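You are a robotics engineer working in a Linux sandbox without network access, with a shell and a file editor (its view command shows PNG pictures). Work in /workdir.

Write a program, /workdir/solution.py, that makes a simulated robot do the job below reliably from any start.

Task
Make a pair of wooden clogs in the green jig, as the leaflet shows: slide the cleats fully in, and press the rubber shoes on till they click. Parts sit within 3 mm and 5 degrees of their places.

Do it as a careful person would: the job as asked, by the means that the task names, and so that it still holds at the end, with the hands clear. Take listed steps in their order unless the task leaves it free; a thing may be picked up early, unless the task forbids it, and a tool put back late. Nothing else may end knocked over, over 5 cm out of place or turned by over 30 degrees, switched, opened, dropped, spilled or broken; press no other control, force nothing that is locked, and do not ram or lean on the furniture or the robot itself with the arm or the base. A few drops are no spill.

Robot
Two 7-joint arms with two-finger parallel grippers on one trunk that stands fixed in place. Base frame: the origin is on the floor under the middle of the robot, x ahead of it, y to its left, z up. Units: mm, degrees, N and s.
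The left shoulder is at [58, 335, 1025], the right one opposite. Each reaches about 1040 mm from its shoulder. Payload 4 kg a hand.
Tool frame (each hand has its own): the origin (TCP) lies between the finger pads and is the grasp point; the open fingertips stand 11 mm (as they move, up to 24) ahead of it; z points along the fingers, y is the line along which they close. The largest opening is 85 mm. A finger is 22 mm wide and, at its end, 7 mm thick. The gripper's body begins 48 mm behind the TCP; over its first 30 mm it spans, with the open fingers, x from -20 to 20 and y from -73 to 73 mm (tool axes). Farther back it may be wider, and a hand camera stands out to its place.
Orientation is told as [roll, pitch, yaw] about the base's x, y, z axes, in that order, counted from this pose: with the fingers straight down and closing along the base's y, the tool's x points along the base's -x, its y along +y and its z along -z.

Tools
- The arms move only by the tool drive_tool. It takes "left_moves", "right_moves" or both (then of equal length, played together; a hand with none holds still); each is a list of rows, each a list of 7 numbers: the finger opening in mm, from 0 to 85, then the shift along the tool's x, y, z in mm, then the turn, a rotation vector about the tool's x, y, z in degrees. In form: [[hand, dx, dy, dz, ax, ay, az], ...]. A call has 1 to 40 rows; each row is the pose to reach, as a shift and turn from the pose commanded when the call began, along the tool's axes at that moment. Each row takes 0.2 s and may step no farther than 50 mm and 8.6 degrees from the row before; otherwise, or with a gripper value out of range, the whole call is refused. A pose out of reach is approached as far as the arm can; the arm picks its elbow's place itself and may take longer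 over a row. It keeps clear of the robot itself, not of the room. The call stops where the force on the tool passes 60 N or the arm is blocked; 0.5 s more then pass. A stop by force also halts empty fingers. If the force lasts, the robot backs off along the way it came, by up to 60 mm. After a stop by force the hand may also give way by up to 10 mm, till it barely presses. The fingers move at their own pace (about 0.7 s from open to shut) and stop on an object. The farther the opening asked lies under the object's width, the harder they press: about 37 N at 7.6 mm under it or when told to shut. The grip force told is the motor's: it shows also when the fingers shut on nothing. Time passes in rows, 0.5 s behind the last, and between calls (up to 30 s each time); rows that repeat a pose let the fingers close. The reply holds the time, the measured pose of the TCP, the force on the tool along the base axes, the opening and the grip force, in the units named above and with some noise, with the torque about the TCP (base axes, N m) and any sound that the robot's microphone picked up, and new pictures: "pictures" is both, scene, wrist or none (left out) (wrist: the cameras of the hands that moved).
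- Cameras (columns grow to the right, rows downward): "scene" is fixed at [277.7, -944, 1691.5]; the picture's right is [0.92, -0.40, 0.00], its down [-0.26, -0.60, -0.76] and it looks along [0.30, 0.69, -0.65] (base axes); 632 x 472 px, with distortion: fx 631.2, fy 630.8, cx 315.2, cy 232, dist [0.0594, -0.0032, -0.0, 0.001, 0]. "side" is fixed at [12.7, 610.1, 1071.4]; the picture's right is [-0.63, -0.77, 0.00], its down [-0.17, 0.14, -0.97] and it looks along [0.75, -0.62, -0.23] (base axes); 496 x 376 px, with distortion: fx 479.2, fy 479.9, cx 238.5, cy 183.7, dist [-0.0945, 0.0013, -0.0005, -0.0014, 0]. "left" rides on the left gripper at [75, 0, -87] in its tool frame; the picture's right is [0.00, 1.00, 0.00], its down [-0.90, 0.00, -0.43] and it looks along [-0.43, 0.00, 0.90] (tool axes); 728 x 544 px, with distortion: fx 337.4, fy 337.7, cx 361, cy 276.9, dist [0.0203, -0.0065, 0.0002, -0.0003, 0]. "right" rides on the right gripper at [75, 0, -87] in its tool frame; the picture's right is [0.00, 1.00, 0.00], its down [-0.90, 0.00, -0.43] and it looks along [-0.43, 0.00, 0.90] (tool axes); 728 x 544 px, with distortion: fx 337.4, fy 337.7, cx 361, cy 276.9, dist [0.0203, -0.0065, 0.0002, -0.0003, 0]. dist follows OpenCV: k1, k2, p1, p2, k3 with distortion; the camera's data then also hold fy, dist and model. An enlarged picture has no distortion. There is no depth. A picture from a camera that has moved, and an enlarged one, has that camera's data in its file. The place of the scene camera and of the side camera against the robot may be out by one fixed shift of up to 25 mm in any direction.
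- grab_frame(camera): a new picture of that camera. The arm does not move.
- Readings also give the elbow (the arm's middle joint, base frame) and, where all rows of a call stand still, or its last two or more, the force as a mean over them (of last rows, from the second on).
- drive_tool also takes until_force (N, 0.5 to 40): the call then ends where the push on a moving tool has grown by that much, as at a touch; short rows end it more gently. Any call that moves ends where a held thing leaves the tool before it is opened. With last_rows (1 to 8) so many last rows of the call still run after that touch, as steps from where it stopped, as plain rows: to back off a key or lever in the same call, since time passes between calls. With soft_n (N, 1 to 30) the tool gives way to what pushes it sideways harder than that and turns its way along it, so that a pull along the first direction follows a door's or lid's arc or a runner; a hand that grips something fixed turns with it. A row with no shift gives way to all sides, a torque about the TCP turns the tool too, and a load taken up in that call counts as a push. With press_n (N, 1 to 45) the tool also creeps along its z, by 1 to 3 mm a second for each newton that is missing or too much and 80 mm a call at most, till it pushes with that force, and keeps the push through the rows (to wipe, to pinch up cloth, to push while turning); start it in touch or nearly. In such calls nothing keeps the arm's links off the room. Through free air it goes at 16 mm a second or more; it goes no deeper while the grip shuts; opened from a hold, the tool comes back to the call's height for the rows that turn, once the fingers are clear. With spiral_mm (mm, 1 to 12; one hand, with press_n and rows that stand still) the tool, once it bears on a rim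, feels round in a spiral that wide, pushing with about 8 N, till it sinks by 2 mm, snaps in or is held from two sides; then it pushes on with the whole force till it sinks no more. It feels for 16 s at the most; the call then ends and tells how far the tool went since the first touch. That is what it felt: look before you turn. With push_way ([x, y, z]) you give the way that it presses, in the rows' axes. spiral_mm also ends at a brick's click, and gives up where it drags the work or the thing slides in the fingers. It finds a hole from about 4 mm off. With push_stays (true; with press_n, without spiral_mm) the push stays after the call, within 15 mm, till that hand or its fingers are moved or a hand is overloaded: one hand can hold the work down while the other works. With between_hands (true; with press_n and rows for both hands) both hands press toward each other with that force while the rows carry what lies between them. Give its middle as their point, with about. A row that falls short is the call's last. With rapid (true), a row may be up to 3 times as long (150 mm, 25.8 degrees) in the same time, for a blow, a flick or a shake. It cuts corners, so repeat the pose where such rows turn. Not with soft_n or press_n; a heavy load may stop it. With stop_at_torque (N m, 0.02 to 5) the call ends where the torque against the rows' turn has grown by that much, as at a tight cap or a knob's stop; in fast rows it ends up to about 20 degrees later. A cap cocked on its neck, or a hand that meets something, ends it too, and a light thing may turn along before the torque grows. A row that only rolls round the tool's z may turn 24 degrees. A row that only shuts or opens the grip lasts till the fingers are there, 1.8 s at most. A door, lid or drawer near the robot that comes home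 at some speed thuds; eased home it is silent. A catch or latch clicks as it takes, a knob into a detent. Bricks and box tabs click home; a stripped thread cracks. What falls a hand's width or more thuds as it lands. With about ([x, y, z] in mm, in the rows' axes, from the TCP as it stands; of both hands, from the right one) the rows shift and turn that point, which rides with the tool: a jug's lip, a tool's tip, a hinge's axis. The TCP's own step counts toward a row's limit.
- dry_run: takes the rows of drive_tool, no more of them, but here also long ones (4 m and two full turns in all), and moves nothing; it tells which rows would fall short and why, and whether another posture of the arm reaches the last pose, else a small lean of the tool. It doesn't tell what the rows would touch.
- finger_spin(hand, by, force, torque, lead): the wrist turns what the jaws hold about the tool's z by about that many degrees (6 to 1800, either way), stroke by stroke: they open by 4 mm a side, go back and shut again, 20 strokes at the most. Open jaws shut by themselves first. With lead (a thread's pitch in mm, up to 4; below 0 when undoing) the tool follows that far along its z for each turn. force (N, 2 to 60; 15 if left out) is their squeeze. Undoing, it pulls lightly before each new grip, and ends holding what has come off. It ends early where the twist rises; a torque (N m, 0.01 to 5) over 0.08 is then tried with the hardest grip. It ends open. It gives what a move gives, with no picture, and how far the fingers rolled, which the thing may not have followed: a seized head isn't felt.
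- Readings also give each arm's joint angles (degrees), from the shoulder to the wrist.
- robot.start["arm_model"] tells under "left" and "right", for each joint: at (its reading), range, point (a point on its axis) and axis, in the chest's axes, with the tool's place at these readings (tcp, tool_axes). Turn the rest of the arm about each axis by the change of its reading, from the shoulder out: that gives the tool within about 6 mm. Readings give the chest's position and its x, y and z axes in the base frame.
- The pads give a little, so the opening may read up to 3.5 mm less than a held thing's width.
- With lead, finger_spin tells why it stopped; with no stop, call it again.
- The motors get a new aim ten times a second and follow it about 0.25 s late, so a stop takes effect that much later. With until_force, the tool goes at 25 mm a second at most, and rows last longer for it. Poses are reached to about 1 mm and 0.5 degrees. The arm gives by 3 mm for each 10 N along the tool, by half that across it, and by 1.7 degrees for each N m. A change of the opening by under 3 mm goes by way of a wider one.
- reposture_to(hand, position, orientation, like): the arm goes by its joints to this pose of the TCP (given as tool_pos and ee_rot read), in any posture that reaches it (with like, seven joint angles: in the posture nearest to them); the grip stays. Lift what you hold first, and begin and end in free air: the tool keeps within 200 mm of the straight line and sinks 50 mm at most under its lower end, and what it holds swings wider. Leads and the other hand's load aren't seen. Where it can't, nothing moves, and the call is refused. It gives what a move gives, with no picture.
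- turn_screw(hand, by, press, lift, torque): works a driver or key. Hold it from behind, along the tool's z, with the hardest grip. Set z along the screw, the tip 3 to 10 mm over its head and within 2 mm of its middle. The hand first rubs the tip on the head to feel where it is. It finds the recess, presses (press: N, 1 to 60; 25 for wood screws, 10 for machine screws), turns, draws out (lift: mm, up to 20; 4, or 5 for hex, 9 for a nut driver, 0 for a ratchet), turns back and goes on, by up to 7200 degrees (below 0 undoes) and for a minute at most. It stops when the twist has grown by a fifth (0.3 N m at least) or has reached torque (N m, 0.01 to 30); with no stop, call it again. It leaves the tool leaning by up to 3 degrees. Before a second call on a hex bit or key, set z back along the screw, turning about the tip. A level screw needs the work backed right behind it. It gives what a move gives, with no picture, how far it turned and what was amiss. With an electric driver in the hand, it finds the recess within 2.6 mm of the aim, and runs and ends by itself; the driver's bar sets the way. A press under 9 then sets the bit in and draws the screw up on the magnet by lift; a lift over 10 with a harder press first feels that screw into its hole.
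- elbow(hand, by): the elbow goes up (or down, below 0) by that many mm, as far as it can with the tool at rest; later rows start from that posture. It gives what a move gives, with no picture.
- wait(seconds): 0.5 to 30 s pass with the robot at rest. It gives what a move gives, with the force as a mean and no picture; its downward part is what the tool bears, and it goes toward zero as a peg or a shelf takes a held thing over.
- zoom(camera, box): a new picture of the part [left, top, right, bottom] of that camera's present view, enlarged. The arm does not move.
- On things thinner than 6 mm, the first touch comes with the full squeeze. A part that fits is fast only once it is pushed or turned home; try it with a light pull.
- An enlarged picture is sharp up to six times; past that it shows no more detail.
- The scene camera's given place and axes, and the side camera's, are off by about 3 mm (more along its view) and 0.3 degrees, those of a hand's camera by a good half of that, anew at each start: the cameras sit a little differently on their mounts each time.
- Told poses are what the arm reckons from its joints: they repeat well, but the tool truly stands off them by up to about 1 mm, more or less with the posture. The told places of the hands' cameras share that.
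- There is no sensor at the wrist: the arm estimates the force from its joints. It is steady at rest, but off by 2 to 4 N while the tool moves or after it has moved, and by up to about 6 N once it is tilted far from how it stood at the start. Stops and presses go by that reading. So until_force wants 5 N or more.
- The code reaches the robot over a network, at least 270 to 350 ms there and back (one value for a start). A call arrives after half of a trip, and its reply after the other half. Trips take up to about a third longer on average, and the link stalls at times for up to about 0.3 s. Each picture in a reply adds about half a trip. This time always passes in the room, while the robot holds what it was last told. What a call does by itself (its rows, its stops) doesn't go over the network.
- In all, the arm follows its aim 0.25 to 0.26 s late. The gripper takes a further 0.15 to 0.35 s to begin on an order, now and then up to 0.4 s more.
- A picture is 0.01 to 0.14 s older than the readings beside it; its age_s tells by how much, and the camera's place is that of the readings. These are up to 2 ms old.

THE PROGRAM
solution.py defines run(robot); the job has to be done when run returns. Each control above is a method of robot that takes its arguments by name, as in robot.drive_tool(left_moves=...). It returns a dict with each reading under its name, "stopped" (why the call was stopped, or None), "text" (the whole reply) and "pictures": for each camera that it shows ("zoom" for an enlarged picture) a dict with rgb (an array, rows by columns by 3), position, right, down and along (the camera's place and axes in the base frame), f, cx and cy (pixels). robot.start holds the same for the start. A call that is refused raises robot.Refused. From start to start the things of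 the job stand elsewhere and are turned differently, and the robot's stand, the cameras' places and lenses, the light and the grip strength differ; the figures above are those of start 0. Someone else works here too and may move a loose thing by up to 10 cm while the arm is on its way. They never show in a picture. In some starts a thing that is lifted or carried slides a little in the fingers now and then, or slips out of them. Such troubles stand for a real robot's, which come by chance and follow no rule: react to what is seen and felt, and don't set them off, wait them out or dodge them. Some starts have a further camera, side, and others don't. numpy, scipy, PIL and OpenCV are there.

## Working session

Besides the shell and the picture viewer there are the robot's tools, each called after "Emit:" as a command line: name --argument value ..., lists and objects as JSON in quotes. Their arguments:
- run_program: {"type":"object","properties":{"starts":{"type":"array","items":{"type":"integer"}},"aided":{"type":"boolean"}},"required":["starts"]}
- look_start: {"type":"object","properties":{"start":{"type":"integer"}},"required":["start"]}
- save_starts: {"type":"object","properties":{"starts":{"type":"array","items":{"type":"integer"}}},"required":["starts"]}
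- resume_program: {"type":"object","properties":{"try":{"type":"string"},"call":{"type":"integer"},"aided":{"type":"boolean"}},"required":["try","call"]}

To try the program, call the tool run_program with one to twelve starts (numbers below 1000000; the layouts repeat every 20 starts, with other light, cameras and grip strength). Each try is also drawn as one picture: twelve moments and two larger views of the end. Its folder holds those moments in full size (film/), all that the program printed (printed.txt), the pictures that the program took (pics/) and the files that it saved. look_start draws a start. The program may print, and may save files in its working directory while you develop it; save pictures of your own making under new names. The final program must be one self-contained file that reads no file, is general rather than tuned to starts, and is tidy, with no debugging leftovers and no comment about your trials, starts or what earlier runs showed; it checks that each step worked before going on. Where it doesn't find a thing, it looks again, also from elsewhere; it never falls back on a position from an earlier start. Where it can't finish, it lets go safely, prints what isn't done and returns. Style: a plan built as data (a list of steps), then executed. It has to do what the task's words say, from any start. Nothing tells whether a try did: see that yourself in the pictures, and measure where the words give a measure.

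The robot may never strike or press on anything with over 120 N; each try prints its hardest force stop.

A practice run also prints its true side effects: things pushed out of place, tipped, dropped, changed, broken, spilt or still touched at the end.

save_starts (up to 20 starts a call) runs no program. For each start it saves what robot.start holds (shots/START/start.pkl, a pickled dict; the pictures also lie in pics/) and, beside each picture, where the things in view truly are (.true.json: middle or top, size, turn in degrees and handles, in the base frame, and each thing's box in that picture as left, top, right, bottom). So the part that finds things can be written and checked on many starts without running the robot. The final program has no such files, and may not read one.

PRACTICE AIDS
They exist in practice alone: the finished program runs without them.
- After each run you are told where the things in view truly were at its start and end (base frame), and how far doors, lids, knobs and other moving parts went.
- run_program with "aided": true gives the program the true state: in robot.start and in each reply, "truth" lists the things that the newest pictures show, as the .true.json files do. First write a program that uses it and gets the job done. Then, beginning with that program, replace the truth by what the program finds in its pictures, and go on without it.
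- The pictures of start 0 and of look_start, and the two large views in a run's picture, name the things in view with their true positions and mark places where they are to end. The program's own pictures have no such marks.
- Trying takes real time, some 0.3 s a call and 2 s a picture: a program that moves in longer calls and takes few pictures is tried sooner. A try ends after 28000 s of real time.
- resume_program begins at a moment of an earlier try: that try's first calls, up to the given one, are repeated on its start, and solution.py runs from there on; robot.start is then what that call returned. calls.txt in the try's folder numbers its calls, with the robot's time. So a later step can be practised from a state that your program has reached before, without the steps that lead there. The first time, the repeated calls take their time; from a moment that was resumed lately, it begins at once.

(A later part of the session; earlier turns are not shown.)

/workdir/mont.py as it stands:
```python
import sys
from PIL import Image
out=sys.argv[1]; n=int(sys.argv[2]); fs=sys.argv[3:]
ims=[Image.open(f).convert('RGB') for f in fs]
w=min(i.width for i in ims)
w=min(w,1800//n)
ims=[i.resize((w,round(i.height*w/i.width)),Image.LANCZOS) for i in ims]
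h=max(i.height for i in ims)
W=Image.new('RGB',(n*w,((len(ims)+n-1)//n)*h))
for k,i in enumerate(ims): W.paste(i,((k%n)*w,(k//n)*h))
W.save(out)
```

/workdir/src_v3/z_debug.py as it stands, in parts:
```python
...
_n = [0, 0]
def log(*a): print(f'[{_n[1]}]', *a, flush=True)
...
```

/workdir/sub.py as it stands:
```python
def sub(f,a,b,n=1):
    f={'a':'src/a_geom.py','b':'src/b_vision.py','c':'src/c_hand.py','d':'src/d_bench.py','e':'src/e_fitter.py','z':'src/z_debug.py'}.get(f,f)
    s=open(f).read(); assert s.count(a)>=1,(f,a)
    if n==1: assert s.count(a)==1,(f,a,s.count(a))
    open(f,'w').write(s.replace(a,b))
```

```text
truly, at the start (base frame, mm): clog sole middle [682.0, 330.0, 757.0], turned -84.0 degrees; dovetailed cleat middle [600.0, 212.0, 765.0], turned -84.0 degrees; dovetailed cleat middle [662.0, 219.0, 765.0], turned -84.0 degrees; clog sole middle [700.0, -385.0, 757.0], turned -108.0 degrees; dovetailed cleat middle [645.0, -253.0, 765.0], turned -108.0 degrees; dovetailed cleat middle [704.0, -273.0, 765.0], turned -108.0 degrees; rubber shoe middle [725.0, 226.0, 755.0], turned -84.0 degrees; rubber shoe middle [788.0, 233.0, 755.0], turned -84.0 degrees; rubber shoe middle [764.0, -293.0, 755.0], turned -108.0 degrees; rubber shoe middle [824.0, -312.0, 755.0], turned -108.0 degrees
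truly, at the end (base frame, mm): clog sole middle [707.0, 27.0, 772.0], turned -90.0 degrees; dovetailed cleat middle [661.0, 27.0, 790.0], turned -90.0 degrees; dovetailed cleat middle [753.0, 27.0, 790.0], turned -90.0 degrees; clog sole middle [708.0, -67.0, 772.0], turned -90.0 degrees; dovetailed cleat middle [753.0, -68.0, 790.0], turned -90.0 degrees; dovetailed cleat middle [661.0, -68.0, 790.0], turned -90.0 degrees; rubber shoe middle [661.0, 27.0, 805.0], turned -90.0 degrees; rubber shoe middle [753.0, 27.0, 805.0], turned -90.0 degrees; rubber shoe middle [753.0, -68.0, 805.0], turned -90.0 degrees; rubber shoe middle [661.0, -68.0, 805.0], turned -90.0 degrees; parts board middle [689.0, 272.0, 744.0], turned -84.0 degrees; parts board middle [719.0, -330.0, 744.0], turned -108.0 degrees; clog jig middle [707.0, -20.0, 763.0], turned -90.0 degrees
 104, False), (722.9, 240.4, 747.8, 6.4, 0.63, 104, False), (785.3, 246.5, 747.6, 6.2, 0.68, 104, False), (789.2, 210.5, 747.0, 6.3, 0.63, 104, False)]
[184] detect shoe [(724.3, 226.1, 747.5, 6.4, 0.95, 141, True), (786.8, 233.2, 748.4, 5.8, 0.8, 104, True), (726.1, 213.6, 748.8, 6.4, 0.66, 141, False), (722.9, 238.4, 747.4, 6.2, 0.61, 141, False), (787.9, 221.2, 751.6, 6.2, 0.67, 104, False), (785.4, 244.8, 750.4, 6.1, 0.6, 104, False)]
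[186] take 75.7 76.0 [ 0.24 -0.08 -0.69 -0.02 -0.1   0.07] lean 15
[188]   in hand [-0.01  0.04 -0.55  0.    0.   -0.01] 0.82 141
[188]   jig [706.86 -20.67 738.51   0.02  -0.1   -0.02] 0.84 163
[188]   measure cleat [-46.27  47.32  34.82  -0.     0.    -0.04] 0.88 180
[189] ready [ 0.39 -0.2  11.33] [-2.7 -0.8  1.3]
[190] NOTE ['heard: snap']
[190] press [ 0.07  0.09 -1.37] [-2.5 -0.9  2.7] True
[191] press [-0.29  0.1  -1.55] [-2.1  0.2 10.2] True
[195]   jig [707.02 -20.29 738.47  -0.07  -0.1   -0.03] 0.88 310
[195]   measure shoe [-46.15  47.03  57.83   0.03  -1.23   0.19] 1.0 141
[195] ACCEPT? [ 0.11 -0.29 -1.19  1.25] 1.4
[196] ===== left far shoe
[197] detect shoe [(787.7, 232.7, 747.6, 6.3, 0.84, 146, True), (789.2, 218.9, 747.6, 6.2, 0.78, 146, False), (786.5, 245.1, 747.4, 6.4, 0.59, 146, False), (475.9, 190.2, 748.2, -0.4, 0.68, 146, False), (493.9, 194.7, 747.0, 0.5, 0.69, 143, False)]
[199] detect shoe [(787.5, 233.0, 748.2, 6.2, 1.0, 104, True), (789.1, 218.9, 748.7, 6.3, 0.76, 104, False), (785.6, 247.1, 746.5, 6.0, 0.69, 104, False), (784.9, 257.0, 747.9, 6.1, 0.62, 104, False), (790.3, 210.4, 749.4, 6.7, 0.76, 104, False), (797.6, 234.2, 748.4, 5.9, 0.6, 104, False), (924.0, 215.2, 749.8, -14.2, 0.61, 141, False)]
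[201] detect shoe [(787.1, 233.2, 748.1, 6.3, 0.98, 141, True), (788.6, 220.5, 748.4, 6.4, 0.62, 141, False), (790.0, 209.5, 748.7, 6.6, 0.6, 131, False)]
[203] take 75.7 76.0 [ 0.53  0.47 -0.29  0.02 -0.   -0.05] lean 18
[205]   in hand [ 0.12  0.03 -0.55 -0.02  0.01 -0.02] 0.87 141
[205]   jig [706.61 -20.39 738.37  -0.03   0.03  -0.13] 0.81 205
[205]   measure cleat [46.48 47.19 35.06 -0.   -0.    0.3 ] 0.86 180
[207] ready [-0.02 -0.31 10.85] [-2.6 -0.8  1.1]
[208] press [ 0.32 -0.13  0.06] [-2.1 -0.3  4. ] False
[209] NOTE ['heard: snap']
[209] press [-0.44  0.08 -1.02] [-1.2  0.2  8.7] True
[213]   jig [706.82 -20.61 738.37   0.02  -0.04  -0.05] 0.88 183
[213]   measure shoe [46.33 47.33 58.17 -0.15 -1.76  0.12] 0.93 141
[213] ACCEPT? [-0.15  0.14 -1.08  1.78] 1.4
Both clogs are finished.

start 116: the program ran to its end; ended at 451 s after 233 calls; force stops 0; side effects: none; picture: runs/023_start116/film.png
truly, at the start (base frame, mm): clog sole middle [712.0, 305.0, 757.0], turned -87.0 degrees; dovetailed cleat middle [622.0, 193.0, 765.0], turned -87.0 degrees; dovetailed cleat middle [685.0, 196.0, 765.0], turned -87.0 degrees; clog sole middle [694.0, -339.0, 757.0], turned -87.0 degrees; dovetailed cleat middle [594.0, -236.0, 765.0], turned -87.0 degrees; dovetailed cleat middle [657.0, -233.0, 765.0], turned -87.0 degrees; rubber shoe middle [748.0, 198.0, 755.0], turned -87.0 degrees; rubber shoe middle [811.0, 201.0, 755.0], turned -87.0 degrees; rubber shoe middle [719.0, -230.0, 755.0], turned -87.0 degrees; rubber shoe middle [782.0, -226.0, 755.0], turned -87.0 degrees; parts board middle [715.0, 247.0, 744.0], turned -87.0 degrees; clog jig middle [707.0, -20.0, 763.0], turned -90.0 degrees
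truly, at the end (base frame, mm): clog sole middle [707.0, 27.0, 772.0], turned -90.0 degrees; dovetailed cleat middle [753.0, 27.0, 790.0], turned -90.0 degrees; dovetailed cleat middle [661.0, 27.0, 790.0], turned -90.0 degrees; clog sole middle [708.0, -67.0, 772.0], turned -90.0 degrees; dovetailed cleat middle [662.0, -67.0, 790.0], turned -90.0 degrees; dovetailed cleat middle [754.0, -67.0, 790.0], turned -90.0 degrees; rubber shoe middle [753.0, 27.0, 805.0], turned -90.0 degrees; rubber shoe middle [661.0, 27.0, 805.0], turned -90.0 degrees; rubber shoe middle [662.0, -67.0, 805.0], turned -90.0 degrees; rubber shoe middle [754.0, -67.0, 805.0], turned -90.0 degrees; parts board middle [691.0, -281.0, 744.0], turned -87.0 degrees; parts board middle [715.0, 247.0, 744.0], turned -87.0 degrees; clog jig middle [707.0, -20.0, 763.0], turned -90.0 degrees
2  1.42] 1.4
[190] ===== left near shoe
[191] detect shoe [(813.0, 201.3, 747.3, 2.6, 0.94, 146, True), (749.6, 198.7, 747.6, 2.6, 0.89, 146, True), (813.9, 188.2, 746.7, 2.7, 0.65, 146, False), (750.0, 186.7, 747.8, 2.5, 0.62, 146, False), (749.2, 205.2, 747.6, 2.6, 0.69, 146, False), (478.3, 196.0, 747.0, -2.3, 0.61, 134, True)]
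[193] detect shoe [(748.0, 198.7, 747.6, 2.5, 1.0, 141, True), (811.0, 201.5, 747.5, 2.6, 1.0, 104, True), (748.5, 184.4, 747.1, 2.5, 0.63, 141, False), (811.5, 187.6, 746.9, 2.7, 0.64, 104, False), (811.8, 180.1, 746.5, 2.8, 0.6, 104, False)]
[195] detect shoe [(810.6, 201.1, 747.6, 2.4, 0.98, 141, True), (811.0, 187.5, 746.6, 2.5, 0.6, 141, False)]
[197] take 75.7 76.0 [-0.23  0.74 -0.18  0.1   0.1  -0.01] lean 18
[199]   in hand [-0.12  0.04  0.1   0.08  0.    0.15] 0.85 141
[199]   jig [707.1  -20.22 738.62   0.12  -0.16  -0.01] 0.9 164
[199]   measure cleat [-46.56  47.27  35.05  -0.    -0.01   0.16] 0.94 180
[205] ready [ 0.14 -0.29 10.62] [0.3 1.  0.3]
[206] press [ 0.11  0.39 -0.38] [1.  0.4 4.3] False
[207] NOTE ['heard: snap']
[207] press [-0.03  0.16 -1.57] [-1.   1.4 11.7] True
[211]   jig [707.27 -19.97 738.75   0.04  -0.14   0.01] 0.85 305
[211]   measure shoe [-46.3   47.23  57.92   0.14  -1.4   -0.02] 1.0 141
[211] ACCEPT? [ 0.26 -0.04 -1.32  1.41] 1.4
[212] ===== left far shoe
[213] detect shoe [(749.1, 198.3, 748.1, 2.6, 0.94, 146, True), (749.6, 185.8, 748.1, 2.4, 0.66, 146, False), (748.6, 200.9, 748.9, 2.5, 0.74, 146, False), (477.6, 188.0, 749.0, -0.3, 0.66, 137, False), (477.4, 177.5, 748.4, 0.3, 0.73, 118, True)]
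[215] detect shoe [(748.2, 198.3, 747.7, 2.7, 1.0, 104, True), (748.9, 184.3, 748.2, 2.6, 0.69, 104, False), (749.1, 177.4, 747.5, 2.7, 0.6, 104, False)]
[217] detect shoe [(747.6, 198.3, 747.3, 2.5, 0.97, 141, True), (748.1, 185.4, 746.5, 2.5, 0.6, 141, False)]
[219] take 75.7 76.0 [ 0.01 -0.26 -0.14 -0.05  0.   -0.15] lean 18
[221]   in hand [ 0.1   0.02  0.32 -0.01 -0.   -0.17] 0.86 141
[221]   jig [706.9  -20.1  738.39   0.05  -0.06  -0.07] 0.87 201
[221]   measure cleat [45.62 47.21 34.94  0.    0.    0.28] 0.92 180
[226] ready [-0.23 -0.15 10.97] [ 0.6  0.  -0.3]
[227] press [ 0.16 -0.37 -0.23] [0.2 1.9 3.7] False
[228] NOTE ['heard: snap']
[228] press [ 0.09 -0.27 -1.22] [-0.5  1.3  9.1] True
[232]   jig [707.08 -20.   738.67   0.1   -0.03  -0.06] 0.93 195
[232]   measure shoe [45.78 47.12 57.62  0.   -1.13 -0.03] 1.0 141
[232] ACCEPT? [ 0.16 -0.09 -1.52  1.17] 1.4
Both clogs are finished.

start 117: the program ran to its end; ended at 441 s after 218 calls; force stops 0; side effects: none; picture: runs/023_start117/film.png
truly, at the start (base frame, mm): clog sole middle [719.0, 299.0, 757.0], turned -91.0 degrees; dovetailed cleat middle [622.0, 194.0, 765.0], turned -91.0 degrees; dovetailed cleat middle [685.0, 192.0, 765.0], turned -91.0 degrees; clog sole middle [691.0, -364.0, 757.0], turned -83.0 degrees; dovetailed cleat middle [583.0, -269.0, 765.0], turned -83.0 degrees; dovetailed cleat middle [646.0, -261.0, 765.0], turned -83.0 degrees; rubber shoe middle [748.0, 191.0, 755.0], turned -91.0 degrees; rubber shoe middle [811.0, 189.0, 755.0], turned -91.0 degrees; rubber shoe middle [708.0, -253.0, 755.0], turned -83.0 degrees; rubber shoe middle [771.0, -245.0, 755.0], turned -83.0 degrees; parts board middle [684.0, -306.0, 744.0], turned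 -83.0 degrees; clog jig middle [707.0, -20.0, 763.0], turned -90.0 degrees; parts board middle [718.0, 241.0, 744.0], turned -91.0 degrees
truly, at the end (base frame, mm): clog sole middle [708.0, 27.0, 772.0], turned -90.0 degrees; dovetailed cleat middle [754.0, 27.0, 790.0], turned -90.0 degrees; dovetailed cleat middle [662.0, 27.0, 790.0], turned -90.0 degrees; clog sole middle [708.0, -67.0, 772.0], turned -90.0 degrees; dovetailed cleat middle [661.0, -67.0, 790.0], turned -90.0 degrees; dovetailed cleat middle [754.0, -68.0, 790.0], turned -90.0 degrees; rubber shoe middle [662.0, 27.0, 805.0], turned -90.0 degrees; rubber shoe middle [754.0, 27.0, 805.0], turned -90.0 degrees; rubber shoe middle [754.0, -68.0, 805.0], turned -90.0 degrees; rubber shoe middle [661.0, -67.0, 805.0], turned -90.0 degrees; parts board middle [684.0, -306.0, 744.0], turned -83.0 degrees; parts board middle [718.0, 241.0, 744.0], turned -91.0 degrees; clog jig middle [707.0, -20.0, 763.0], turned -90.0 degrees
2, 746.8, -1.5, 0.65, 146, False), (747.5, 178.1, 747.4, -1.3, 0.65, 146, False), (747.9, 197.2, 747.6, -1.3, 0.66, 146, False), (811.2, 201.2, 747.4, -1.5, 0.6, 146, False), (477.2, 191.6, 748.1, 0.4, 0.75, 124, True)]
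[187] detect shoe [(747.5, 191.1, 747.9, -1.4, 1.0, 128, True), (810.3, 189.7, 748.2, -1.4, 0.89, 104, True), (747.0, 176.7, 747.1, -1.2, 0.62, 133, False), (810.0, 175.7, 748.0, -1.3, 0.58, 104, False), (809.7, 168.3, 745.2, -1.3, 0.74, 104, False)]
[189] detect shoe [(747.6, 191.0, 748.1, -1.5, 0.96, 141, True), (810.8, 189.6, 748.5, -1.2, 0.83, 104, True), (747.1, 178.3, 747.6, -1.6, 0.68, 141, False), (809.9, 178.3, 752.1, -1.5, 0.7, 104, False), (809.5, 162.8, 752.0, -1.5, 0.59, 104, False)]
[191] take 75.7 76.0 [ 0.6  -0.16 -0.15 -0.05  0.   -0.2 ] lean 15
[193]   in hand [-0.52  0.28 -0.66 -0.08 -0.   -0.15] 0.83 141
[193]   jig [706.89 -20.04 738.8   -0.05   0.01   0.02] 0.88 174
[193]   measure cleat [-45.23  47.17  34.84  -0.     0.     0.12] 0.92 180
[194] ready [ 0.32 -0.16 10.99] [-0.8  0.2  2.8]
[195] NOTE ['heard: snap']
[195] press [-0.41  0.26 -1.41] [-1.7  1.5  5.2] True
[196] press [-0.47  0.22 -1.6 ] [-1.3  1.4 13.7] True
[200]   jig [706.69 -20.01 738.78  -0.01   0.03   0.  ] 0.84 311
[200]   measure shoe [-45.36  47.15  57.75   0.07  -0.92   0.09] 1.0 141
[200] ACCEPT? [-0.13 -0.02 -1.29  0.92] 1.4
[201] ===== left far shoe
[202] detect shoe [(810.7, 189.9, 748.3, -1.3, 0.87, 146, True), (810.8, 176.6, 747.5, -1.6, 0.6, 146, False), (811.2, 194.3, 747.7, -1.1, 0.71, 146, False), (477.7, 190.8, 748.3, 0.3, 0.63, 137, True)]
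[204] detect shoe [(810.6, 189.5, 748.1, -1.7, 1.0, 104, True), (810.2, 175.9, 748.1, -1.8, 0.64, 104, False), (809.7, 168.3, 746.8, -2.1, 0.67, 104, False)]
[206] detect shoe [(810.5, 189.6, 748.0, -1.3, 0.97, 141, True), (810.1, 177.0, 747.7, -1.2, 0.6, 141, False)]
[208] take 75.7 76.0 [ 0.32 -0.43 -0.39  0.07  0.1  -0.2 ] lean 18
[210]   in hand [-0.18  0.01 -0.3  -0.09  0.   -0.25] 0.81 141
[210]   jig [706.54 -20.12 738.87   0.02   0.08  -0.  ] 0.79 212
[210]   measure cleat [46.81 47.3  34.65  0.   -0.01  0.17] 0.97 180
[211] ready [-0.15  0.04 10.58] [1.3 0.2 3.6]
[212] press [ 0.3  -0.06 -0.21] [1.4 1.1 6.8] False
[213] NOTE ['heard: snap']
[213] press [ 0.34  0.03 -1.11] [-0.4  1.2 12.1] True
[217]   jig [706.82 -19.85 739.05   0.05  -0.02  -0.1 ] 0.92 211
[217]   measure shoe [46.72 47.11 57.55  0.11 -0.98  0.06] 1.0 141
[217] ACCEPT? [-0.09 -0.19 -1.3   0.99] 1.4
Both clogs are finished.

start 118: the program ran to its end; ended at 428 s after 222 calls; force stops 0; side effects: none; picture: runs/023_start118/film.png
truly, at the start (base frame, mm): clog sole middle [675.0, 308.0, 757.0], turned -85.0 degrees; dovetailed cleat middle [590.0, 192.0, 765.0], turned -85.0 degrees; dovetailed cleat middle [653.0, 198.0, 765.0], turned -85.0 degrees; clog sole middle [696.0, -396.0, 757.0], turned -90.0 degrees; dovetailed cleat middle [601.0, -288.0, 765.0], turned -90.0 degrees; dovetailed cleat middle [664.0, -288.0, 765.0], turned -90.0 degrees; rubber shoe middle [716.0, 204.0, 755.0], turned -85.0 degrees; rubber shoe middle [778.0, 209.0, 755.0], turned -85.0 degrees; rubber shoe middle [727.0, -287.0, 755.0], turned -90.0 degrees; rubber shoe middle [790.0, -287.0, 755.0], turned -90.0 degrees; clog jig middle [707.0, -20.0, 763.0], turned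 -90.0 degrees; parts board middle [696.0, -338.0, 744.0], turned -90.0 degrees; parts board middle [680.0, 250.0, 744.0], turned -85.0 degrees
truly, at the end (base frame, mm): clog sole middle [708.0, 27.0, 772.0], turned -90.0 degrees; dovetailed cleat middle [662.0, 27.0, 790.0], turned -90.0 degrees; dovetailed cleat middle [754.0, 27.0, 790.0], turned -90.0 degrees; clog sole middle [706.0, -67.0, 772.0], turned -90.0 degrees; dovetailed cleat middle [753.0, -67.0, 790.0], turned -90.0 degrees; dovetailed cleat middle [661.0, -67.0, 790.0], turned -90.0 degrees; rubber shoe middle [754.0, 27.0, 805.0], turned -90.0 degrees; rubber shoe middle [662.0, 27.0, 805.0], turned -90.0 degrees; rubber shoe middle [661.0, -67.0, 805.0], turned -90.0 degrees; rubber shoe middle [753.0, -67.0, 805.0], turned -90.0 degrees; parts board middle [680.0, 250.0, 744.0], turned -85.0 degrees; parts board middle [696.0, -338.0, 744.0], turned -90.0 degrees; clog jig middle [707.0, -20.0, 763.0], turned -90.0 degrees
ct shoe [(777.7, 210.5, 748.1, 5.2, 0.89, 146, True), (714.6, 205.2, 749.7, 5.3, 0.89, 146, True), (778.6, 197.6, 748.6, 5.2, 0.71, 146, False), (716.2, 192.4, 748.7, 5.3, 0.69, 146, False)]
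[185] detect shoe [(714.9, 203.9, 747.7, 5.3, 1.0, 141, True), (777.6, 209.8, 748.4, 5.3, 1.0, 104, True), (779.0, 195.2, 748.0, 5.5, 0.72, 104, False), (716.5, 190.5, 748.3, 5.4, 0.7, 141, False), (779.8, 187.3, 748.5, 5.5, 0.58, 104, False)]
[187] detect shoe [(777.4, 209.4, 747.3, 5.3, 1.0, 141, True), (778.6, 197.2, 747.7, 5.3, 0.74, 141, False), (714.4, 203.6, 747.1, 5.1, 0.99, 141, True), (714.9, 190.7, 746.1, 5.0, 0.69, 141, False)]
[189] take 75.7 76.0 [ 0.57  0.36 -0.63  0.    0.1  -0.02] lean 15
[191]   in hand [ 0.06  0.14 -0.5  -0.    0.   -0.05] 0.83 141
[191]   jig [706.7  -20.06 738.15   0.08  -0.01  -0.1 ] 0.91 166
[191]   measure cleat [-45.56  47.02  35.12  -0.    -0.     0.09] 0.92 180
[192] ready [ 0.07  0.13 11.18] [-0.3 -0.2  1.4]
[193] press [ 0.17  0.21 -0.62] [ 0.3 -0.5  2.8] False
[194] NOTE ['heard: snap']
[194] press [-0.13  0.01 -1.81] [ 0.7  0.  10.4] True
[198]   jig [706.49 -20.03 738.08   0.08   0.08  -0.05] 0.86 306
[198]   measure shoe [-45.4   47.12  58.21  -0.05  -1.17  -0.01] 1.0 141
[198] ACCEPT? [ 0.17  0.09 -1.11  1.18] 1.4
[199] ===== left far shoe
[200] detect shoe [(715.0, 204.8, 748.9, 5.3, 0.89, 146, True), (716.5, 191.2, 748.0, 5.4, 0.66, 146, False), (714.7, 211.7, 747.5, 5.2, 0.68, 146, False), (476.0, 189.0, 747.4, -0.4, 0.66, 146, True), (713.1, 230.4, 747.0, 5.1, 0.61, 146, False)]
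[202] detect shoe [(714.8, 203.6, 747.9, 5.4, 1.0, 104, True), (716.2, 190.0, 748.0, 5.6, 0.7, 104, False), (713.6, 216.7, 748.0, 5.5, 0.6, 104, False)]
[204] detect shoe [(714.7, 203.5, 746.9, 5.2, 0.93, 141, True), (715.7, 190.7, 746.4, 5.4, 0.68, 141, False), (716.8, 179.0, 746.1, 5.4, 0.6, 132, False)]
[206] take 75.7 76.0 [ 0.61  0.11 -0.35  0.05 -0.   -0.16] lean 18
[208]   in hand [ 0.61  0.02 -0.05 -0.03  0.   -0.11] 0.84 141
[208]   jig [706.49 -20.12 738.41   0.03   0.11  -0.11] 0.82 204
[208]   measure cleat [46.56 47.12 34.79 -0.   -0.01  0.38] 0.95 180
[215] ready [ 0.43 -0.14 11.12] [-0.1 -0.3 -0.1]
[216] NOTE ['heard: snap']
[216] press [ 0.42  0.15 -1.28] [-1.5 -0.2  3. ] True
[217] press [ 0.13  0.12 -1.45] [1.  0.9 8.6] True
[221]   jig [706.52 -19.72 738.27   0.07   0.07  -0.07] 0.9 205
[221]   measure shoe [46.55 46.98 57.99 -0.12 -1.02  0.05] 0.96 141
[221] ACCEPT? [-0.01 -0.14 -0.99  1.08] 1.4
Both clogs are finished.

start 119: the program ran to its end; ended at 423 s after 218 calls; force stops 0; side effects: none; picture: runs/023_start119/film.png
truly, at the start (base frame, mm): clog sole middle [735.0, 302.0, 757.0], turned -96.0 degrees; dovetailed cleat middle [629.0, 205.0, 765.0], turned -96.0 degrees; dovetailed cleat middle [692.0, 198.0, 765.0], turned -96.0 degrees; clog sole middle [692.0, -381.0, 757.0], turned -96.0 degrees; dovetailed cleat middle [609.0, -264.0, 765.0], turned -96.0 degrees; dovetailed cleat middle [672.0, -270.0, 765.0], turned -96.0 degrees; rubber shoe middle [754.0, 192.0, 755.0], turned -96.0 degrees; rubber shoe middle [817.0, 185.0, 755.0], turned -96.0 degrees; rubber shoe middle [734.0, -277.0, 755.0], turned -96.0 degrees; rubber shoe middle [797.0, -283.0, 755.0], turned -96.0 degrees; parts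 board middle [698.0, -323.0, 744.0], turned -96.0 degrees; clog jig middle [707.0, -20.0, 763.0], turned -90.0 degrees; parts board middle [729.0, 245.0, 744.0], turned -96.0 degrees
truly, at the end (base frame, mm): clog sole middle [707.0, 27.0, 772.0], turned -90.0 degrees; dovetailed cleat middle [753.0, 27.0, 790.0], turned -90.0 degrees; dovetailed cleat middle [661.0, 27.0, 790.0], turned -90.0 degrees; clog sole middle [707.0, -67.0, 772.0], turned -90.0 degrees; dovetailed cleat middle [753.0, -67.0, 790.0], turned -90.0 degrees; dovetailed cleat middle [661.0, -67.0, 790.0], turned -90.0 degrees; rubber shoe middle [661.0, 27.0, 805.0], turned -90.0 degrees; rubber shoe middle [753.0, 27.0, 805.0], turned -90.0 degrees; rubber shoe middle [753.0, -67.0, 805.0], turned -90.0 degrees; rubber shoe middle [661.0, -67.0, 805.0], turned -90.0 degrees; parts board middle [698.0, -323.0, 744.0], turned -96.0 degrees; parts board middle [729.0, 245.0, 744.0], turned -96.0 degrees; clog jig middle [707.0, -20.0, 763.0], turned -90.0 degrees
  -0.08  -1.43   0.01] 1.0 141
[180] ACCEPT? [ 0.26 -0.04 -1.09  1.44] 1.4
[181] ===== left near shoe
[182] detect shoe [(754.1, 192.9, 747.9, -5.9, 0.96, 146, True), (816.8, 186.5, 747.9, -6.0, 0.89, 146, True), (815.6, 172.3, 747.3, -6.1, 0.62, 146, False), (752.5, 180.5, 748.4, -6.2, 0.69, 146, False)]
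[184] detect shoe [(753.8, 192.5, 749.2, -5.8, 1.0, 104, True), (815.8, 185.9, 748.8, -6.1, 0.92, 104, True), (752.2, 178.6, 748.1, -5.8, 0.62, 104, False), (814.0, 157.1, 747.9, -4.0, 0.6, 104, False)]
[186] detect shoe [(754.0, 191.7, 748.6, -6.1, 1.0, 141, True), (816.8, 185.1, 748.7, -6.0, 0.95, 104, True), (752.7, 179.4, 748.8, -6.1, 0.64, 141, False), (814.8, 174.4, 753.4, -6.0, 0.69, 104, False)]
[188] take 75.5 76.0 [ 0.41 -0.45 -0.46 -0.09 -0.1  -0.02] lean 15
[190]   in hand [-0.56  0.28 -0.99  0.02 -0.01  0.02] 0.8 141
[190]   jig [706.75 -19.69 738.67   0.2   -0.09  -0.1 ] 0.87 175
[190]   measure cleat [-46.35  46.98  34.95  -0.    -0.01  -0.28] 0.93 180
[191] ready [-0.07  0.27 10.71] [ 0.5 -1.4  2.4]
[192] NOTE ['heard: snap']
[192] press [-0.03  0.2  -1.09] [ 0.9 -3.3  2.8] True
[193] press [ 0.24  0.13 -1.59] [-3.4  1.3 12.1] True
[197]   jig [706.73 -18.99 738.12   0.16   0.02  -0.09] 0.85 307
[197]   measure shoe [-45.95  46.95  57.95   0.14  -1.06  -0.08] 1.0 141
[197] ACCEPT? [ 0.4  -0.03 -1.2   1.09] 1.4
[198] ===== left far shoe
[199] detect shoe [(816.6, 186.8, 747.8, -6.1, 0.9, 146, True), (815.7, 173.1, 746.8, -6.2, 0.61, 146, False), (818.4, 200.9, 747.3, -6.1, 0.59, 146, False)]
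[201] detect shoe [(816.3, 185.8, 748.7, -5.9, 1.0, 104, True), (814.8, 172.0, 748.0, -5.9, 0.61, 104, False), (813.5, 155.7, 749.3, -5.4, 0.58, 104, False), (824.3, 185.1, 748.9, -4.6, 0.59, 104, False)]
[203] detect shoe [(816.4, 185.7, 748.3, -6.0, 1.0, 141, True), (815.0, 173.2, 748.0, -6.0, 0.62, 141, False)]
[205] take 75.5 76.0 [ 0.38 -0.82 -0.3  -0.14  0.1   0.12] lean 18
[207]   in hand [ 0.15  0.07 -0.26 -0.01  0.01  0.07] 0.89 141
[207]   jig [706.53 -19.3  738.67   0.16   0.1   -0.14] 0.82 202
[207]   measure cleat [46.09 47.03 35.15 -0.   -0.    0.32] 0.94 180
[211] ready [ 0.26  0.38 10.86] [-0.6 -2.4  2.1]
[212] press [ 0.51  0.12 -0.13] [-2.2 -1.2  5.5] False
[213] NOTE ['heard: snap']
[213] press [ 0.05 -0.08 -1.11] [-1.4  0.3 11.8] True
[217]   jig [706.71 -19.16 738.78   0.15   0.03  -0.05] 0.83 214
[217]   measure shoe [46.   46.86 57.97 -0.02 -1.09  0.26] 0.94 141
[217] ACCEPT? [-0.09 -0.16 -1.38  1.09] 1.4
Both clogs are finished.

start 120: the program ran to its end; ended at 711 s after 304 calls; force stops 0; side effects: none; picture: runs/023_start120/film.png
truly, at the start (base frame, mm): clog sole middle [737.0, 325.0, 757.0], turned -87.0 degrees; dovetailed cleat middle [648.0, 212.0, 765.0], turned -87.0 degrees; dovetailed cleat middle [711.0, 215.0, 765.0], turned -87.0 degrees; clog sole middle [710.0, -370.0, 757.0], turned -83.0 degrees; dovetailed cleat middle [603.0, -274.0, 765.0], turned -83.0 degrees; dovetailed cleat middle [665.0, -266.0, 765.0], turned -83.0 degrees; rubber shoe middle [774.0, 219.0, 755.0], turned -87.0 degrees; rubber shoe middle [837.0, 222.0, 755.0], turned -87.0 degrees; rubber shoe middle [728.0, -259.0, 755.0], turned -83.0 degrees; rubber shoe middle [790.0, -252.0, 755.0], turned -83.0 degrees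; clog jig middle [707.0, -20.0, 763.0], turned -90.0 degrees; parts board middle [703.0, -312.0, 744.0], turned -83.0 degrees; parts board middle [740.0, 267.0, 744.0], turned -87.0 degrees
truly, at the end (base frame, mm): clog sole middle [707.0, 27.0, 772.0], turned -90.0 degrees; dovetailed cleat middle [753.0, 27.0, 790.0], turned -90.0 degrees; dovetailed cleat middle [661.0, 27.0, 790.0], turned -90.0 degrees; clog sole middle [708.0, -67.0, 772.0], turned -90.0 degrees; dovetailed cleat middle [754.0, -67.0, 790.0], turned 90.0 degrees; dovetailed cleat middle [662.0, -67.0, 790.0], turned -90.0 degrees; rubber shoe middle [753.0, 27.0, 805.0], turned -90.0 degrees; rubber shoe middle [661.0, 27.0, 805.0], turned -90.0 degrees; rubber shoe middle [662.0, -67.0, 805.0], turned -90.0 degrees; rubber shoe middle [754.0, -67.0, 805.0], turned -91.0 degrees; parts board middle [703.0, -312.0, 744.0], turned -83.0 degrees; parts board middle [740.0, 267.0, 744.0], turned -87.0 degrees; clog jig middle [707.0, -20.0, 763.0], turned -90.0 degrees
s [ 0.05  0.25 -1.41] [ 0.9 -0.3  2.4] True
[264] press [ 0.16  0.14 -1.6 ] [ 0.3 -1.3  9.5] True
[268]   jig [706.81 -19.83 738.47  -0.02   0.01  -0.11] 0.95 200
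[268]   measure shoe [ 46.54 -47.32  57.66   0.04  -1.44  -0.44] 1.0 141
[268] ACCEPT? [ 0.31  0.14 -1.32  1.44] 1.4
[269] ===== left near shoe
[270] detect shoe [(773.9, 217.9, 748.4, 3.6, 0.9, 146, True), (837.5, 220.9, 747.3, 3.5, 0.94, 146, True), (838.3, 207.4, 747.4, 3.5, 0.64, 146, False), (775.1, 203.8, 747.7, 3.5, 0.65, 146, False), (773.9, 223.0, 747.6, 3.7, 0.73, 146, False), (837.1, 232.9, 746.9, 3.3, 0.6, 146, False)]
[272] detect shoe [(836.2, 221.7, 748.5, 3.1, 1.0, 104, True), (773.3, 218.1, 747.7, 3.3, 1.0, 141, True), (836.5, 206.1, 745.7, 3.3, 0.67, 104, False), (773.8, 203.8, 746.8, 3.2, 0.63, 141, False)]
[274] detect shoe [(836.3, 222.1, 748.1, 3.1, 0.93, 104, True)]
[276] take 75.6 76.0 [ 0.35 -0.17 -0.48  0.11  0.    0.24] lean 21
[278]   in hand [-0.28  0.14 -2.22  0.    0.    0.05] 0.9 141
[278]   jig [706.58 -20.85 739.28  -0.2    0.05   0.05] 0.97 164
[278]   measure cleat [-46.26  47.29  34.79  -0.    -0.02   0.04] 0.93 180
[280] ready [-0.37 -0.06 10.99] [-2.1  0.8 -0.8]
[281] press [ 0.11 -0.26 -1.  ] [-0.9  1.1 -0.3] False
[282] NOTE ['heard: snap']
[282] press [ 0.27  0.35 -2.38] [-0.7  2.3  6.4] True
[286]   jig [706.98 -21.04 739.1   -0.21  -0.07   0.1 ] 0.92 301
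[286]   measure shoe [-46.5   47.28  57.76  -0.01  -1.82   0.24] 1.0 141
[286] ACCEPT? [-0.24 -0.01 -1.22  1.83] 1.4
[287] ===== left far shoe
[288] detect shoe [(774.3, 217.3, 748.0, 3.5, 0.91, 146, True), (775.2, 203.8, 747.9, 3.4, 0.68, 146, False)]
[290] detect shoe [(773.3, 218.0, 747.9, 3.4, 1.0, 104, True), (774.0, 203.1, 746.9, 3.4, 0.66, 104, False)]
[292] detect shoe [(773.2, 218.5, 748.1, 3.3, 0.94, 141, True), (773.7, 205.6, 747.3, 3.4, 0.6, 141, False)]
[294] take 75.6 76.0 [-0.11  0.06 -0.14 -0.11 -0.    0.02] lean 18
[296]   in hand [ 0.35  0.01 -0.18 -0.01  0.01  0.02] 0.83 141
[296]   jig [706.31 -20.9  739.02  -0.14   0.09  -0.03] 0.85 209
[296]   measure cleat [45.89 47.31 34.6  -0.   -0.    0.22] 0.99 180
[297] ready [ 0.32  0.09 11.1 ] [-0.4  1.5 -0.8]
[298] NOTE ['heard: snap']
[298] press [ 0.28  0.15 -0.7 ] [-0.2  1.3  0.6] True
[299] press [ 0.48  0.12 -0.88] [-1.9  2.1  8.4] True
[303]   jig [706.68 -20.86 739.46  -0.14   0.02   0.02] 0.91 198
[303]   measure shoe [46.62 47.58 58.28  0.57 -1.21 -0.46] 0.8 141
[303] ACCEPT? [ 0.72  0.27 -0.52  1.5 ] 1.4
Both clogs are finished.

start 121: the program ran to its end; ended at 428 s after 217 calls; force stops 0; side effects: none; picture: runs/023_start121/film.png
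truly, at the start (base frame, mm): clog sole middle [669.0, 331.0, 757.0], turned -82.0 degrees; dovetailed cleat middle [589.0, 211.0, 765.0], turned -82.0 degrees; dovetailed cleat middle [652.0, 219.0, 765.0], turned -82.0 degrees; clog sole middle [718.0, -389.0, 757.0], turned -71.0 degrees; dovetailed cleat middle [592.0, -319.0, 765.0], turned -71.0 degrees; dovetailed cleat middle [652.0, -298.0, 765.0], turned -71.0 degrees; rubber shoe middle [714.0, 228.0, 755.0], turned -82.0 degrees; rubber shoe middle [777.0, 236.0, 755.0], turned -82.0 degrees; rubber shoe middle [711.0, -277.0, 755.0], turned -71.0 degrees; rubber shoe middle [771.0, -256.0, 755.0], turned -71.0 degrees; parts board middle [677.0, 273.0, 744.0], turned -82.0 degrees; clog jig middle [707.0, -20.0, 763.0], turned -90.0 degrees; parts board middle [699.0, -335.0, 744.0], turned -71.0 degrees
truly, at the end (base frame, mm): clog sole middle [708.0, 27.0, 772.0], turned -90.0 degrees; dovetailed cleat middle [662.0, 27.0, 790.0], turned -90.0 degrees; dovetailed cleat middle [754.0, 27.0, 790.0], turned -90.0 degrees; clog sole middle [707.0, -67.0, 772.0], turned -90.0 degrees; dovetailed cleat middle [661.0, -68.0, 790.0], turned -90.0 degrees; dovetailed cleat middle [753.0, -67.0, 790.0], turned -90.0 degrees; rubber shoe middle [754.0, 27.0, 805.0], turned -90.0 degrees; rubber shoe middle [662.0, 27.0, 805.0], turned -90.0 degrees; rubber shoe middle [753.0, -67.0, 805.0], turned -90.0 degrees; rubber shoe middle [661.0, -68.0, 805.0], turned -90.0 degrees; parts board middle [677.0, 273.0, 744.0], turned -82.0 degrees; parts board middle [699.0, -335.0, 744.0], turned -71.0 degrees; clog jig middle [707.0, -20.0, 763.0], turned -90.0 degrees
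6] 1.4
[183] ===== left near shoe
[184] detect shoe [(776.0, 237.0, 749.5, 7.9, 0.96, 146, True), (713.6, 228.7, 750.4, 7.9, 0.94, 146, True), (778.0, 223.5, 749.1, 7.6, 0.67, 146, False), (715.5, 215.3, 750.3, 8.0, 0.61, 146, False), (713.1, 233.6, 749.8, 7.8, 0.69, 146, False)]
[186] detect shoe [(776.2, 236.0, 748.5, 7.7, 1.0, 104, True), (713.9, 227.6, 748.9, 7.7, 1.0, 141, True), (778.1, 221.5, 748.3, 7.7, 0.64, 104, False), (715.9, 213.9, 749.1, 7.8, 0.62, 141, False), (779.0, 215.6, 748.3, 7.8, 0.6, 104, False), (716.9, 206.9, 749.2, 7.8, 0.62, 141, False)]
[188] detect shoe [(776.2, 236.4, 747.9, 7.9, 0.99, 141, True), (777.8, 223.0, 747.2, 7.9, 0.61, 141, False), (713.5, 227.8, 748.0, 7.9, 1.0, 141, True), (714.8, 215.2, 747.4, 7.9, 0.61, 141, False)]
[190] take 75.5 76.0 [ 0.42 -0.3  -0.13  0.1  -0.1   0.  ] lean 15
[192]   in hand [ 0.19  0.04 -0.23 -0.07 -0.01 -0.12] 0.89 141
[192]   jig [706.63 -20.2  738.88  -0.05  -0.     0.01] 0.95 155
[192]   measure cleat [-45.06  47.23  34.88  -0.    -0.     0.16] 0.92 180
[193] ready [ 0.24 -0.17 10.58] [ 0.5  0.8 -0.9]
[194] press [-0.06  0.24 -0.22] [1.7 2.7 0.4] False
[195] NOTE ['heard: snap']
[195] press [-0.03  0.13 -1.41] [-1.6  2.4 10.3] True
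[199]   jig [706.76 -20.04 738.7   -0.04   0.07   0.09] 0.91 304
[199]   measure shoe [-45.23  47.37  58.06  -0.13  -1.38   0.07] 1.0 141
[199] ACCEPT? [-0.17  0.14 -1.02  1.39] 1.4
[200] ===== left far shoe
[201] detect shoe [(713.4, 228.9, 749.7, 7.9, 0.94, 146, True), (715.4, 215.4, 749.3, 8.0, 0.65, 146, False), (712.9, 234.5, 748.8, 7.9, 0.66, 146, False), (716.8, 207.9, 748.0, 8.2, 0.65, 146, False)]
[203] detect shoe [(713.9, 227.8, 749.1, 7.6, 1.0, 104, True), (715.9, 213.2, 748.7, 7.7, 0.6, 104, False)]
[205] detect shoe [(713.7, 227.9, 747.8, 7.8, 0.98, 141, True), (715.4, 215.3, 747.4, 8.0, 0.59, 141, False)]
[207] take 75.5 76.0 [ 0.67 -0.12 -0.23 -0.1   0.   -0.01] lean 18
[209]   in hand [ 0.46  0.04  0.15 -0.07  0.01 -0.1 ] 0.9 141
[209]   jig [706.93 -20.23 738.64  -0.02   0.12   0.03] 0.85 211
[209]   measure cleat [46.69 47.23 34.72  0.   -0.01  0.51] 0.99 180
[210] ready [ 0.38 -0.35 11.89] [ 0.5  0.7 -0.4]
[211] NOTE ['heard: snap']
[211] press [-0.09 -0.21 -0.61] [-1.2  1.   2.2] True
[212] press [-0.22 -0.21 -0.78] [-1.1  2.5  9.3] True
[216]   jig [706.61 -20.36 738.84  -0.01   0.04   0.01] 0.92 198
[216]   measure shoe [46.78 47.2  57.73 -0.   -1.65  0.36] 0.99 141
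[216] ACCEPT? [ 0.09 -0.03 -1.19  1.65] 1.4
Both clogs are finished.

start 122: the program ran to its end; ended at 435 s after 217 calls; force stops 0; side effects: none; picture: runs/023_start122/film.png
truly, at the start (base frame, mm): clog sole middle [749.0, 331.0, 757.0], turned -89.0 degrees; dovetailed cleat middle [655.0, 222.0, 765.0], turned -89.0 degrees; dovetailed cleat middle [718.0, 222.0, 765.0], turned -89.0 degrees; clog sole middle [696.0, -352.0, 757.0], turned -88.0 degrees; dovetailed cleat middle [596.0, -248.0, 765.0], turned -88.0 degrees; dovetailed cleat middle [659.0, -245.0, 765.0], turned -88.0 degrees; rubber shoe middle [781.0, 223.0, 755.0], turned -89.0 degrees; rubber shoe middle [844.0, 223.0, 755.0], turned -89.0 degrees; rubber shoe middle [722.0, -243.0, 755.0], turned -88.0 degrees; rubber shoe middle [785.0, -240.0, 755.0], turned -88.0 degrees
truly, at the end (base frame, mm): clog sole middle [707.0, 27.0, 772.0], turned -90.0 degrees; dovetailed cleat middle [754.0, 27.0, 790.0], turned -90.0 degrees; dovetailed cleat middle [662.0, 27.0, 790.0], turned -90.0 degrees; clog sole middle [707.0, -67.0, 772.0], turned -90.0 degrees; dovetailed cleat middle [753.0, -67.0, 790.0], turned -90.0 degrees; dovetailed cleat middle [662.0, -67.0, 790.0], turned -90.0 degrees; rubber shoe middle [754.0, 27.0, 805.0], turned -90.0 degrees; rubber shoe middle [662.0, 27.0, 805.0], turned -90.0 degrees; rubber shoe middle [753.0, -67.0, 805.0], turned -90.0 degrees; rubber shoe middle [662.0, -67.0, 805.0], turned -90.0 degrees; parts board middle [694.0, -294.0, 744.0], turned -88.0 degrees; parts board middle [749.0, 273.0, 744.0], turned -89.0 degrees; clog jig middle [707.0, -20.0, 763.0], turned -90.0 degrees
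-0.18   0.01  -0.08] 0.97 200
[179]   measure shoe [ 46.24 -47.12  58.37  -0.17  -1.74   0.05] 1.0 141
[179] ACCEPT? [-0.02  0.15 -0.94  1.75] 1.4
[180] ===== left near shoe
[181] detect shoe [(780.0, 223.4, 748.4, 0.6, 0.87, 146, True), (843.8, 223.2, 747.0, 0.2, 0.93, 146, True), (843.9, 209.5, 746.8, 0.1, 0.6, 146, False), (843.9, 238.1, 746.7, 0.1, 0.6, 141, False), (780.3, 228.5, 747.8, 0.6, 0.72, 146, False)]
[183] detect shoe [(842.9, 222.8, 747.8, 0.2, 1.0, 104, True), (780.0, 222.7, 747.3, 0.5, 1.0, 141, True), (843.0, 208.2, 747.7, 0.2, 0.64, 104, False), (779.7, 208.6, 746.2, 0.3, 0.64, 141, False)]
[185] detect shoe [(842.9, 223.4, 747.0, 0.4, 1.0, 104, True), (842.9, 210.5, 746.2, 0.5, 0.67, 104, False), (842.9, 198.9, 745.7, 0.6, 0.65, 95, False)]
[187] take 75.6 76.0 [-0.17  0.    0.31  0.09 -0.1  -0.24] lean 21
[189]   in hand [ 0.04  0.07 -0.54 -0.01 -0.   -0.12] 0.8 141
[189]   jig [706.19 -20.55 738.     0.1   -0.04  -0.17] 0.91 183
[189]   measure cleat [-45.66  47.2   35.01  -0.    -0.01   0.19] 0.93 180
[191] ready [ 0.2   0.36 10.89] [ 0.2 -0.6  0.5]
[192] press [ 0.32  0.56 -0.52] [ 0.2 -1.5  2. ] False
[193] NOTE ['heard: snap']
[193] press [ 0.12  0.21 -1.6 ] [0.2 0.1 9.2] True
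[197]   jig [706.43 -20.24 738.08   0.07  -0.06  -0.13] 0.94 307
[197]   measure shoe [-45.36  47.    57.99   0.03  -1.84   0.35] 0.99 141
[197] ACCEPT? [ 0.3  -0.21 -1.22  1.85] 1.4
[198] ===== left far shoe
[199] detect shoe [(780.4, 223.5, 748.1, 0.1, 1.0, 146, True), (780.7, 209.4, 747.3, -0.1, 0.6, 146, False), (781.0, 229.3, 746.7, 0.2, 0.71, 146, False), (781.1, 204.1, 746.5, 0.1, 0.59, 146, False)]
[201] detect shoe [(780.2, 223.0, 748.0, 0.3, 1.0, 104, True), (780.3, 208.1, 747.6, 0.5, 0.7, 104, False)]
[203] detect shoe [(780.0, 222.7, 746.7, 0.4, 0.99, 141, True), (780.1, 210.1, 746.7, 0.3, 0.64, 141, False)]
[205] take 75.6 76.0 [ 0.05  0.32 -0.49  0.12 -0.4  -0.07] lean 18
[207]   in hand [-0.25  0.04  0.11 -0.12  0.01 -0.27] 0.86 141
[207]   jig [706.01 -20.02 737.54   0.1    0.06  -0.19] 0.81 209
[207]   measure cleat [46.6  47.08 35.11 -0.    0.    0.45] 0.96 180
[210] ready [-0.4  -0.25 10.96] [ 0.8 -0.2 -0.4]
[211] press [-0.15  0.09 -0.75] [ 1.2 -0.7  4.2] False
[212] NOTE ['heard: snap']
[212] press [-0.05 -0.34 -1.53] [ 0.   1.6 12.6] True
[216]   jig [706.08 -19.97 737.74   0.09   0.04  -0.14] 0.9 196
[216]   measure shoe [46.36 47.06 57.84  0.03 -1.32  0.51] 1.0 141
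[216] ACCEPT? [-0.24 -0.03 -1.47  1.32] 1.4
Both clogs are finished.

start 123: the program ran to its end; ended at 491 s after 245 calls; force stops 0; side effects: none; picture: runs/023_start123/film.png
truly, at the start (base frame, mm): clog sole middle [738.0, 300.0, 757.0], turned -92.0 degrees; dovetailed cleat middle [639.0, 196.0, 765.0], turned -92.0 degrees; dovetailed cleat middle [702.0, 194.0, 765.0], turned -92.0 degrees; clog sole middle [721.0, -355.0, 757.0], turned -98.0 degrees; dovetailed cleat middle [642.0, -235.0, 765.0], turned -98.0 degrees; dovetailed cleat middle [705.0, -244.0, 765.0], turned -98.0 degrees; rubber shoe middle [765.0, 191.0, 755.0], turned -92.0 degrees; rubber shoe middle [828.0, 189.0, 755.0], turned -92.0 degrees; rubber shoe middle [767.0, -252.0, 755.0], turned -98.0 degrees; rubber shoe middle [830.0, -261.0, 755.0], turned -98.0 degrees; clog jig middle [707.0, -20.0, 763.0], turned -90.0 degrees; parts board middle [736.0, 242.0, 744.0], turned -92.0 degrees; parts board middle [730.0, -298.0, 744.0], turned -98.0 degrees
truly, at the end (base frame, mm): clog sole middle [707.0, 27.0, 772.0], turned -90.0 degrees; dovetailed cleat middle [753.0, 27.0, 790.0], turned -90.0 degrees; dovetailed cleat middle [661.0, 27.0, 790.0], turned -90.0 degrees; clog sole middle [707.0, -67.0, 772.0], turned -90.0 degrees; dovetailed cleat middle [753.0, -67.0, 790.0], turned -90.0 degrees; dovetailed cleat middle [661.0, -67.0, 790.0], turned -90.0 degrees; rubber shoe middle [753.0, 27.0, 805.0], turned -90.0 degrees; rubber shoe middle [661.0, 27.0, 805.0], turned -90.0 degrees; rubber shoe middle [753.0, -67.0, 805.0], turned -90.0 degrees; rubber shoe middle [661.0, -67.0, 805.0], turned -90.0 degrees; parts board middle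 [730.0, -298.0, 744.0], turned -98.0 degrees; parts board middle [736.0, 242.0, 744.0], turned -92.0 degrees; clog jig middle [707.0, -20.0, 763.0], turned -90.0 degrees
 -1.6, 0.97, 146, True), (765.4, 192.8, 749.0, -1.8, 0.94, 146, True), (828.8, 177.6, 747.7, -1.6, 0.63, 146, False), (765.2, 180.6, 748.6, -1.9, 0.72, 146, False), (829.5, 205.2, 747.8, -1.7, 0.61, 146, False), (766.0, 198.5, 748.1, -1.9, 0.72, 146, False), (829.5, 209.9, 748.0, -1.6, 0.6, 146, False)]
[214] detect shoe [(827.7, 189.9, 748.2, -1.8, 1.0, 104, True), (765.0, 191.8, 748.7, -1.8, 0.98, 141, True), (827.2, 176.1, 747.5, -1.8, 0.7, 104, False), (764.6, 178.2, 748.8, -1.8, 0.62, 141, False), (826.8, 169.2, 747.0, -2.0, 0.64, 104, False), (764.4, 170.4, 748.8, -1.7, 0.61, 141, False)]
[216] detect shoe [(827.9, 189.3, 747.6, -1.8, 1.0, 104, True), (827.2, 176.5, 746.4, -1.8, 0.59, 104, False), (827.1, 167.5, 746.9, -1.6, 0.7, 95, False)]
[218] take 75.6 76.0 [-0.18 -0.27 -0.07  0.24 -0.   -0.09] lean 21
[220]   in hand [-1.05  0.26 -1.97 -0.04 -0.01 -0.08] 0.93 141
[220]   jig [707.   -20.13 738.99  -0.03  -0.14   0.15] 0.92 171
[220]   measure cleat [-46.42  47.35  35.08   0.    -0.01   0.05] 0.89 180
[221] ready [ 0.3  -0.07 11.32] [-0.3  0.2  0.7]
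[222] press [ 0.27  0.04 -0.88] [-0.3 -0.2  3.4] False
[223] NOTE ['heard: snap']
[223] press [-0.08 -0.05 -2.24] [-1.  -0.4 11.5] True
[227]   jig [707.01 -20.17 738.66   0.02  -0.09  -0.  ] 0.91 303
[227]   measure shoe [-46.51  47.2   58.28  -0.04  -0.94  -0.04] 1.0 104
[227] ACCEPT? [-0.09 -0.15 -0.99  0.94] 1.4
[228] ===== left far shoe
[229] detect shoe [(765.7, 191.8, 747.4, -1.7, 0.94, 146, True), (765.3, 179.6, 747.3, -1.9, 0.69, 146, False), (765.9, 198.8, 747.3, -1.7, 0.69, 146, False)]
[231] detect shoe [(764.9, 191.6, 747.9, -1.6, 1.0, 104, True), (764.5, 177.7, 747.9, -1.5, 0.67, 104, False), (764.2, 171.0, 747.3, -1.4, 0.69, 104, False)]
[233] detect shoe [(764.8, 191.6, 747.8, -1.9, 0.99, 141, True), (764.4, 179.2, 747.8, -1.8, 0.67, 141, False)]
[235] take 75.6 76.0 [ 0.37 -0.42 -0.14  0.13  0.    0.21] lean 18
[237]   in hand [ 0.34 -0.03  0.12 -0.03  0.   -0.04] 0.86 141
[237]   jig [706.63 -20.36 738.65   0.03   0.04   0.01] 0.86 204
[237]   measure cleat [45.52 47.06 35.02 -0.   -0.01  0.29] 0.96 180
[238] ready [ 0.05  0.38 10.92] [-0.3  0.6  0.2]
[239] NOTE ['heard: snap']
[239] press [-0.04  0.53 -0.88] [-0.2  0.4  3.1] True
[240] press [-0.11  0.33 -1.06] [-1.2  1.  10. ] True
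[244]   jig [706.74 -20.4  738.98   0.09   0.04  -0.06] 0.94 206
[244]   measure shoe [45.87 47.47 58.26 -0.13 -2.35  0.21] 0.98 141
[244] ACCEPT? [ 0.35  0.41 -0.96  2.36] 1.4
Both clogs are finished.
```

```bash
cd /workdir && python3 - <<'E'
from sub import sub
sub('z',"def log(*a): print(f'[{_n[1]}]', *a, flush=True)","_log = []\ndef log(*a):\n    if not _log: _log.append(open('log.txt', 'w'))\n    print(f'[{_n[1]}]', *a, flush=True, file=_log[0])")
E
cat > brief.sh <<'E'
#!/bin/sh
f=runs/$1/log.txt; [ -f $f ] || f=runs/$1/printed.txt
grep -v -E 'lying|detect|^\[[0-9]+\]   (jig|measure)|^(left|right) |TRUTH|calibrate|find jig|\] repo ' $f | cut -c1-${2:-200}
E
ls runs/023_start112/pics; python3 mont.py /tmp/m.png 3 runs/023_start112/pics/*.png; for r in runs/023*; do echo $r; grep -E "TROUBLE|NOTE" $r/printed.txt | grep -v snap | cut -c1-150; done
```

```text
000_left.json
000_left.png
000_right.json
000_right.png
000_scene.json
000_scene.png
000_side.json
000_side.png
010_left.json
010_left.png
011_left.json
011_left.png
014_left.json
014_left.png
017_left.json
017_left.png
020_left.json
020_left.png
023_left.json
023_left.png
runs/023_start112
runs/023_start113
runs/023_start114
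[38] TROUBLE no sole stands ready on the board
runs/023_start115
runs/023_start116
runs/023_start117
runs/023_start118
runs/023_start119
runs/023_start120
[37] TROUBLE no sole stands ready on the board
[147] NOTE ['stopped in row 13 (right hand): the held thing left the tool; the commanded pose is now the measured one']
[147] TROUBLE the part slipped out of the fingers
runs/023_start121
runs/023_start122
runs/023_start123
[22] NOTE ['stopped in row 8 (right hand): the held thing left the tool; the commanded pose is now the measured one']
[22] TROUBLE the part slipped out of the fingers
```

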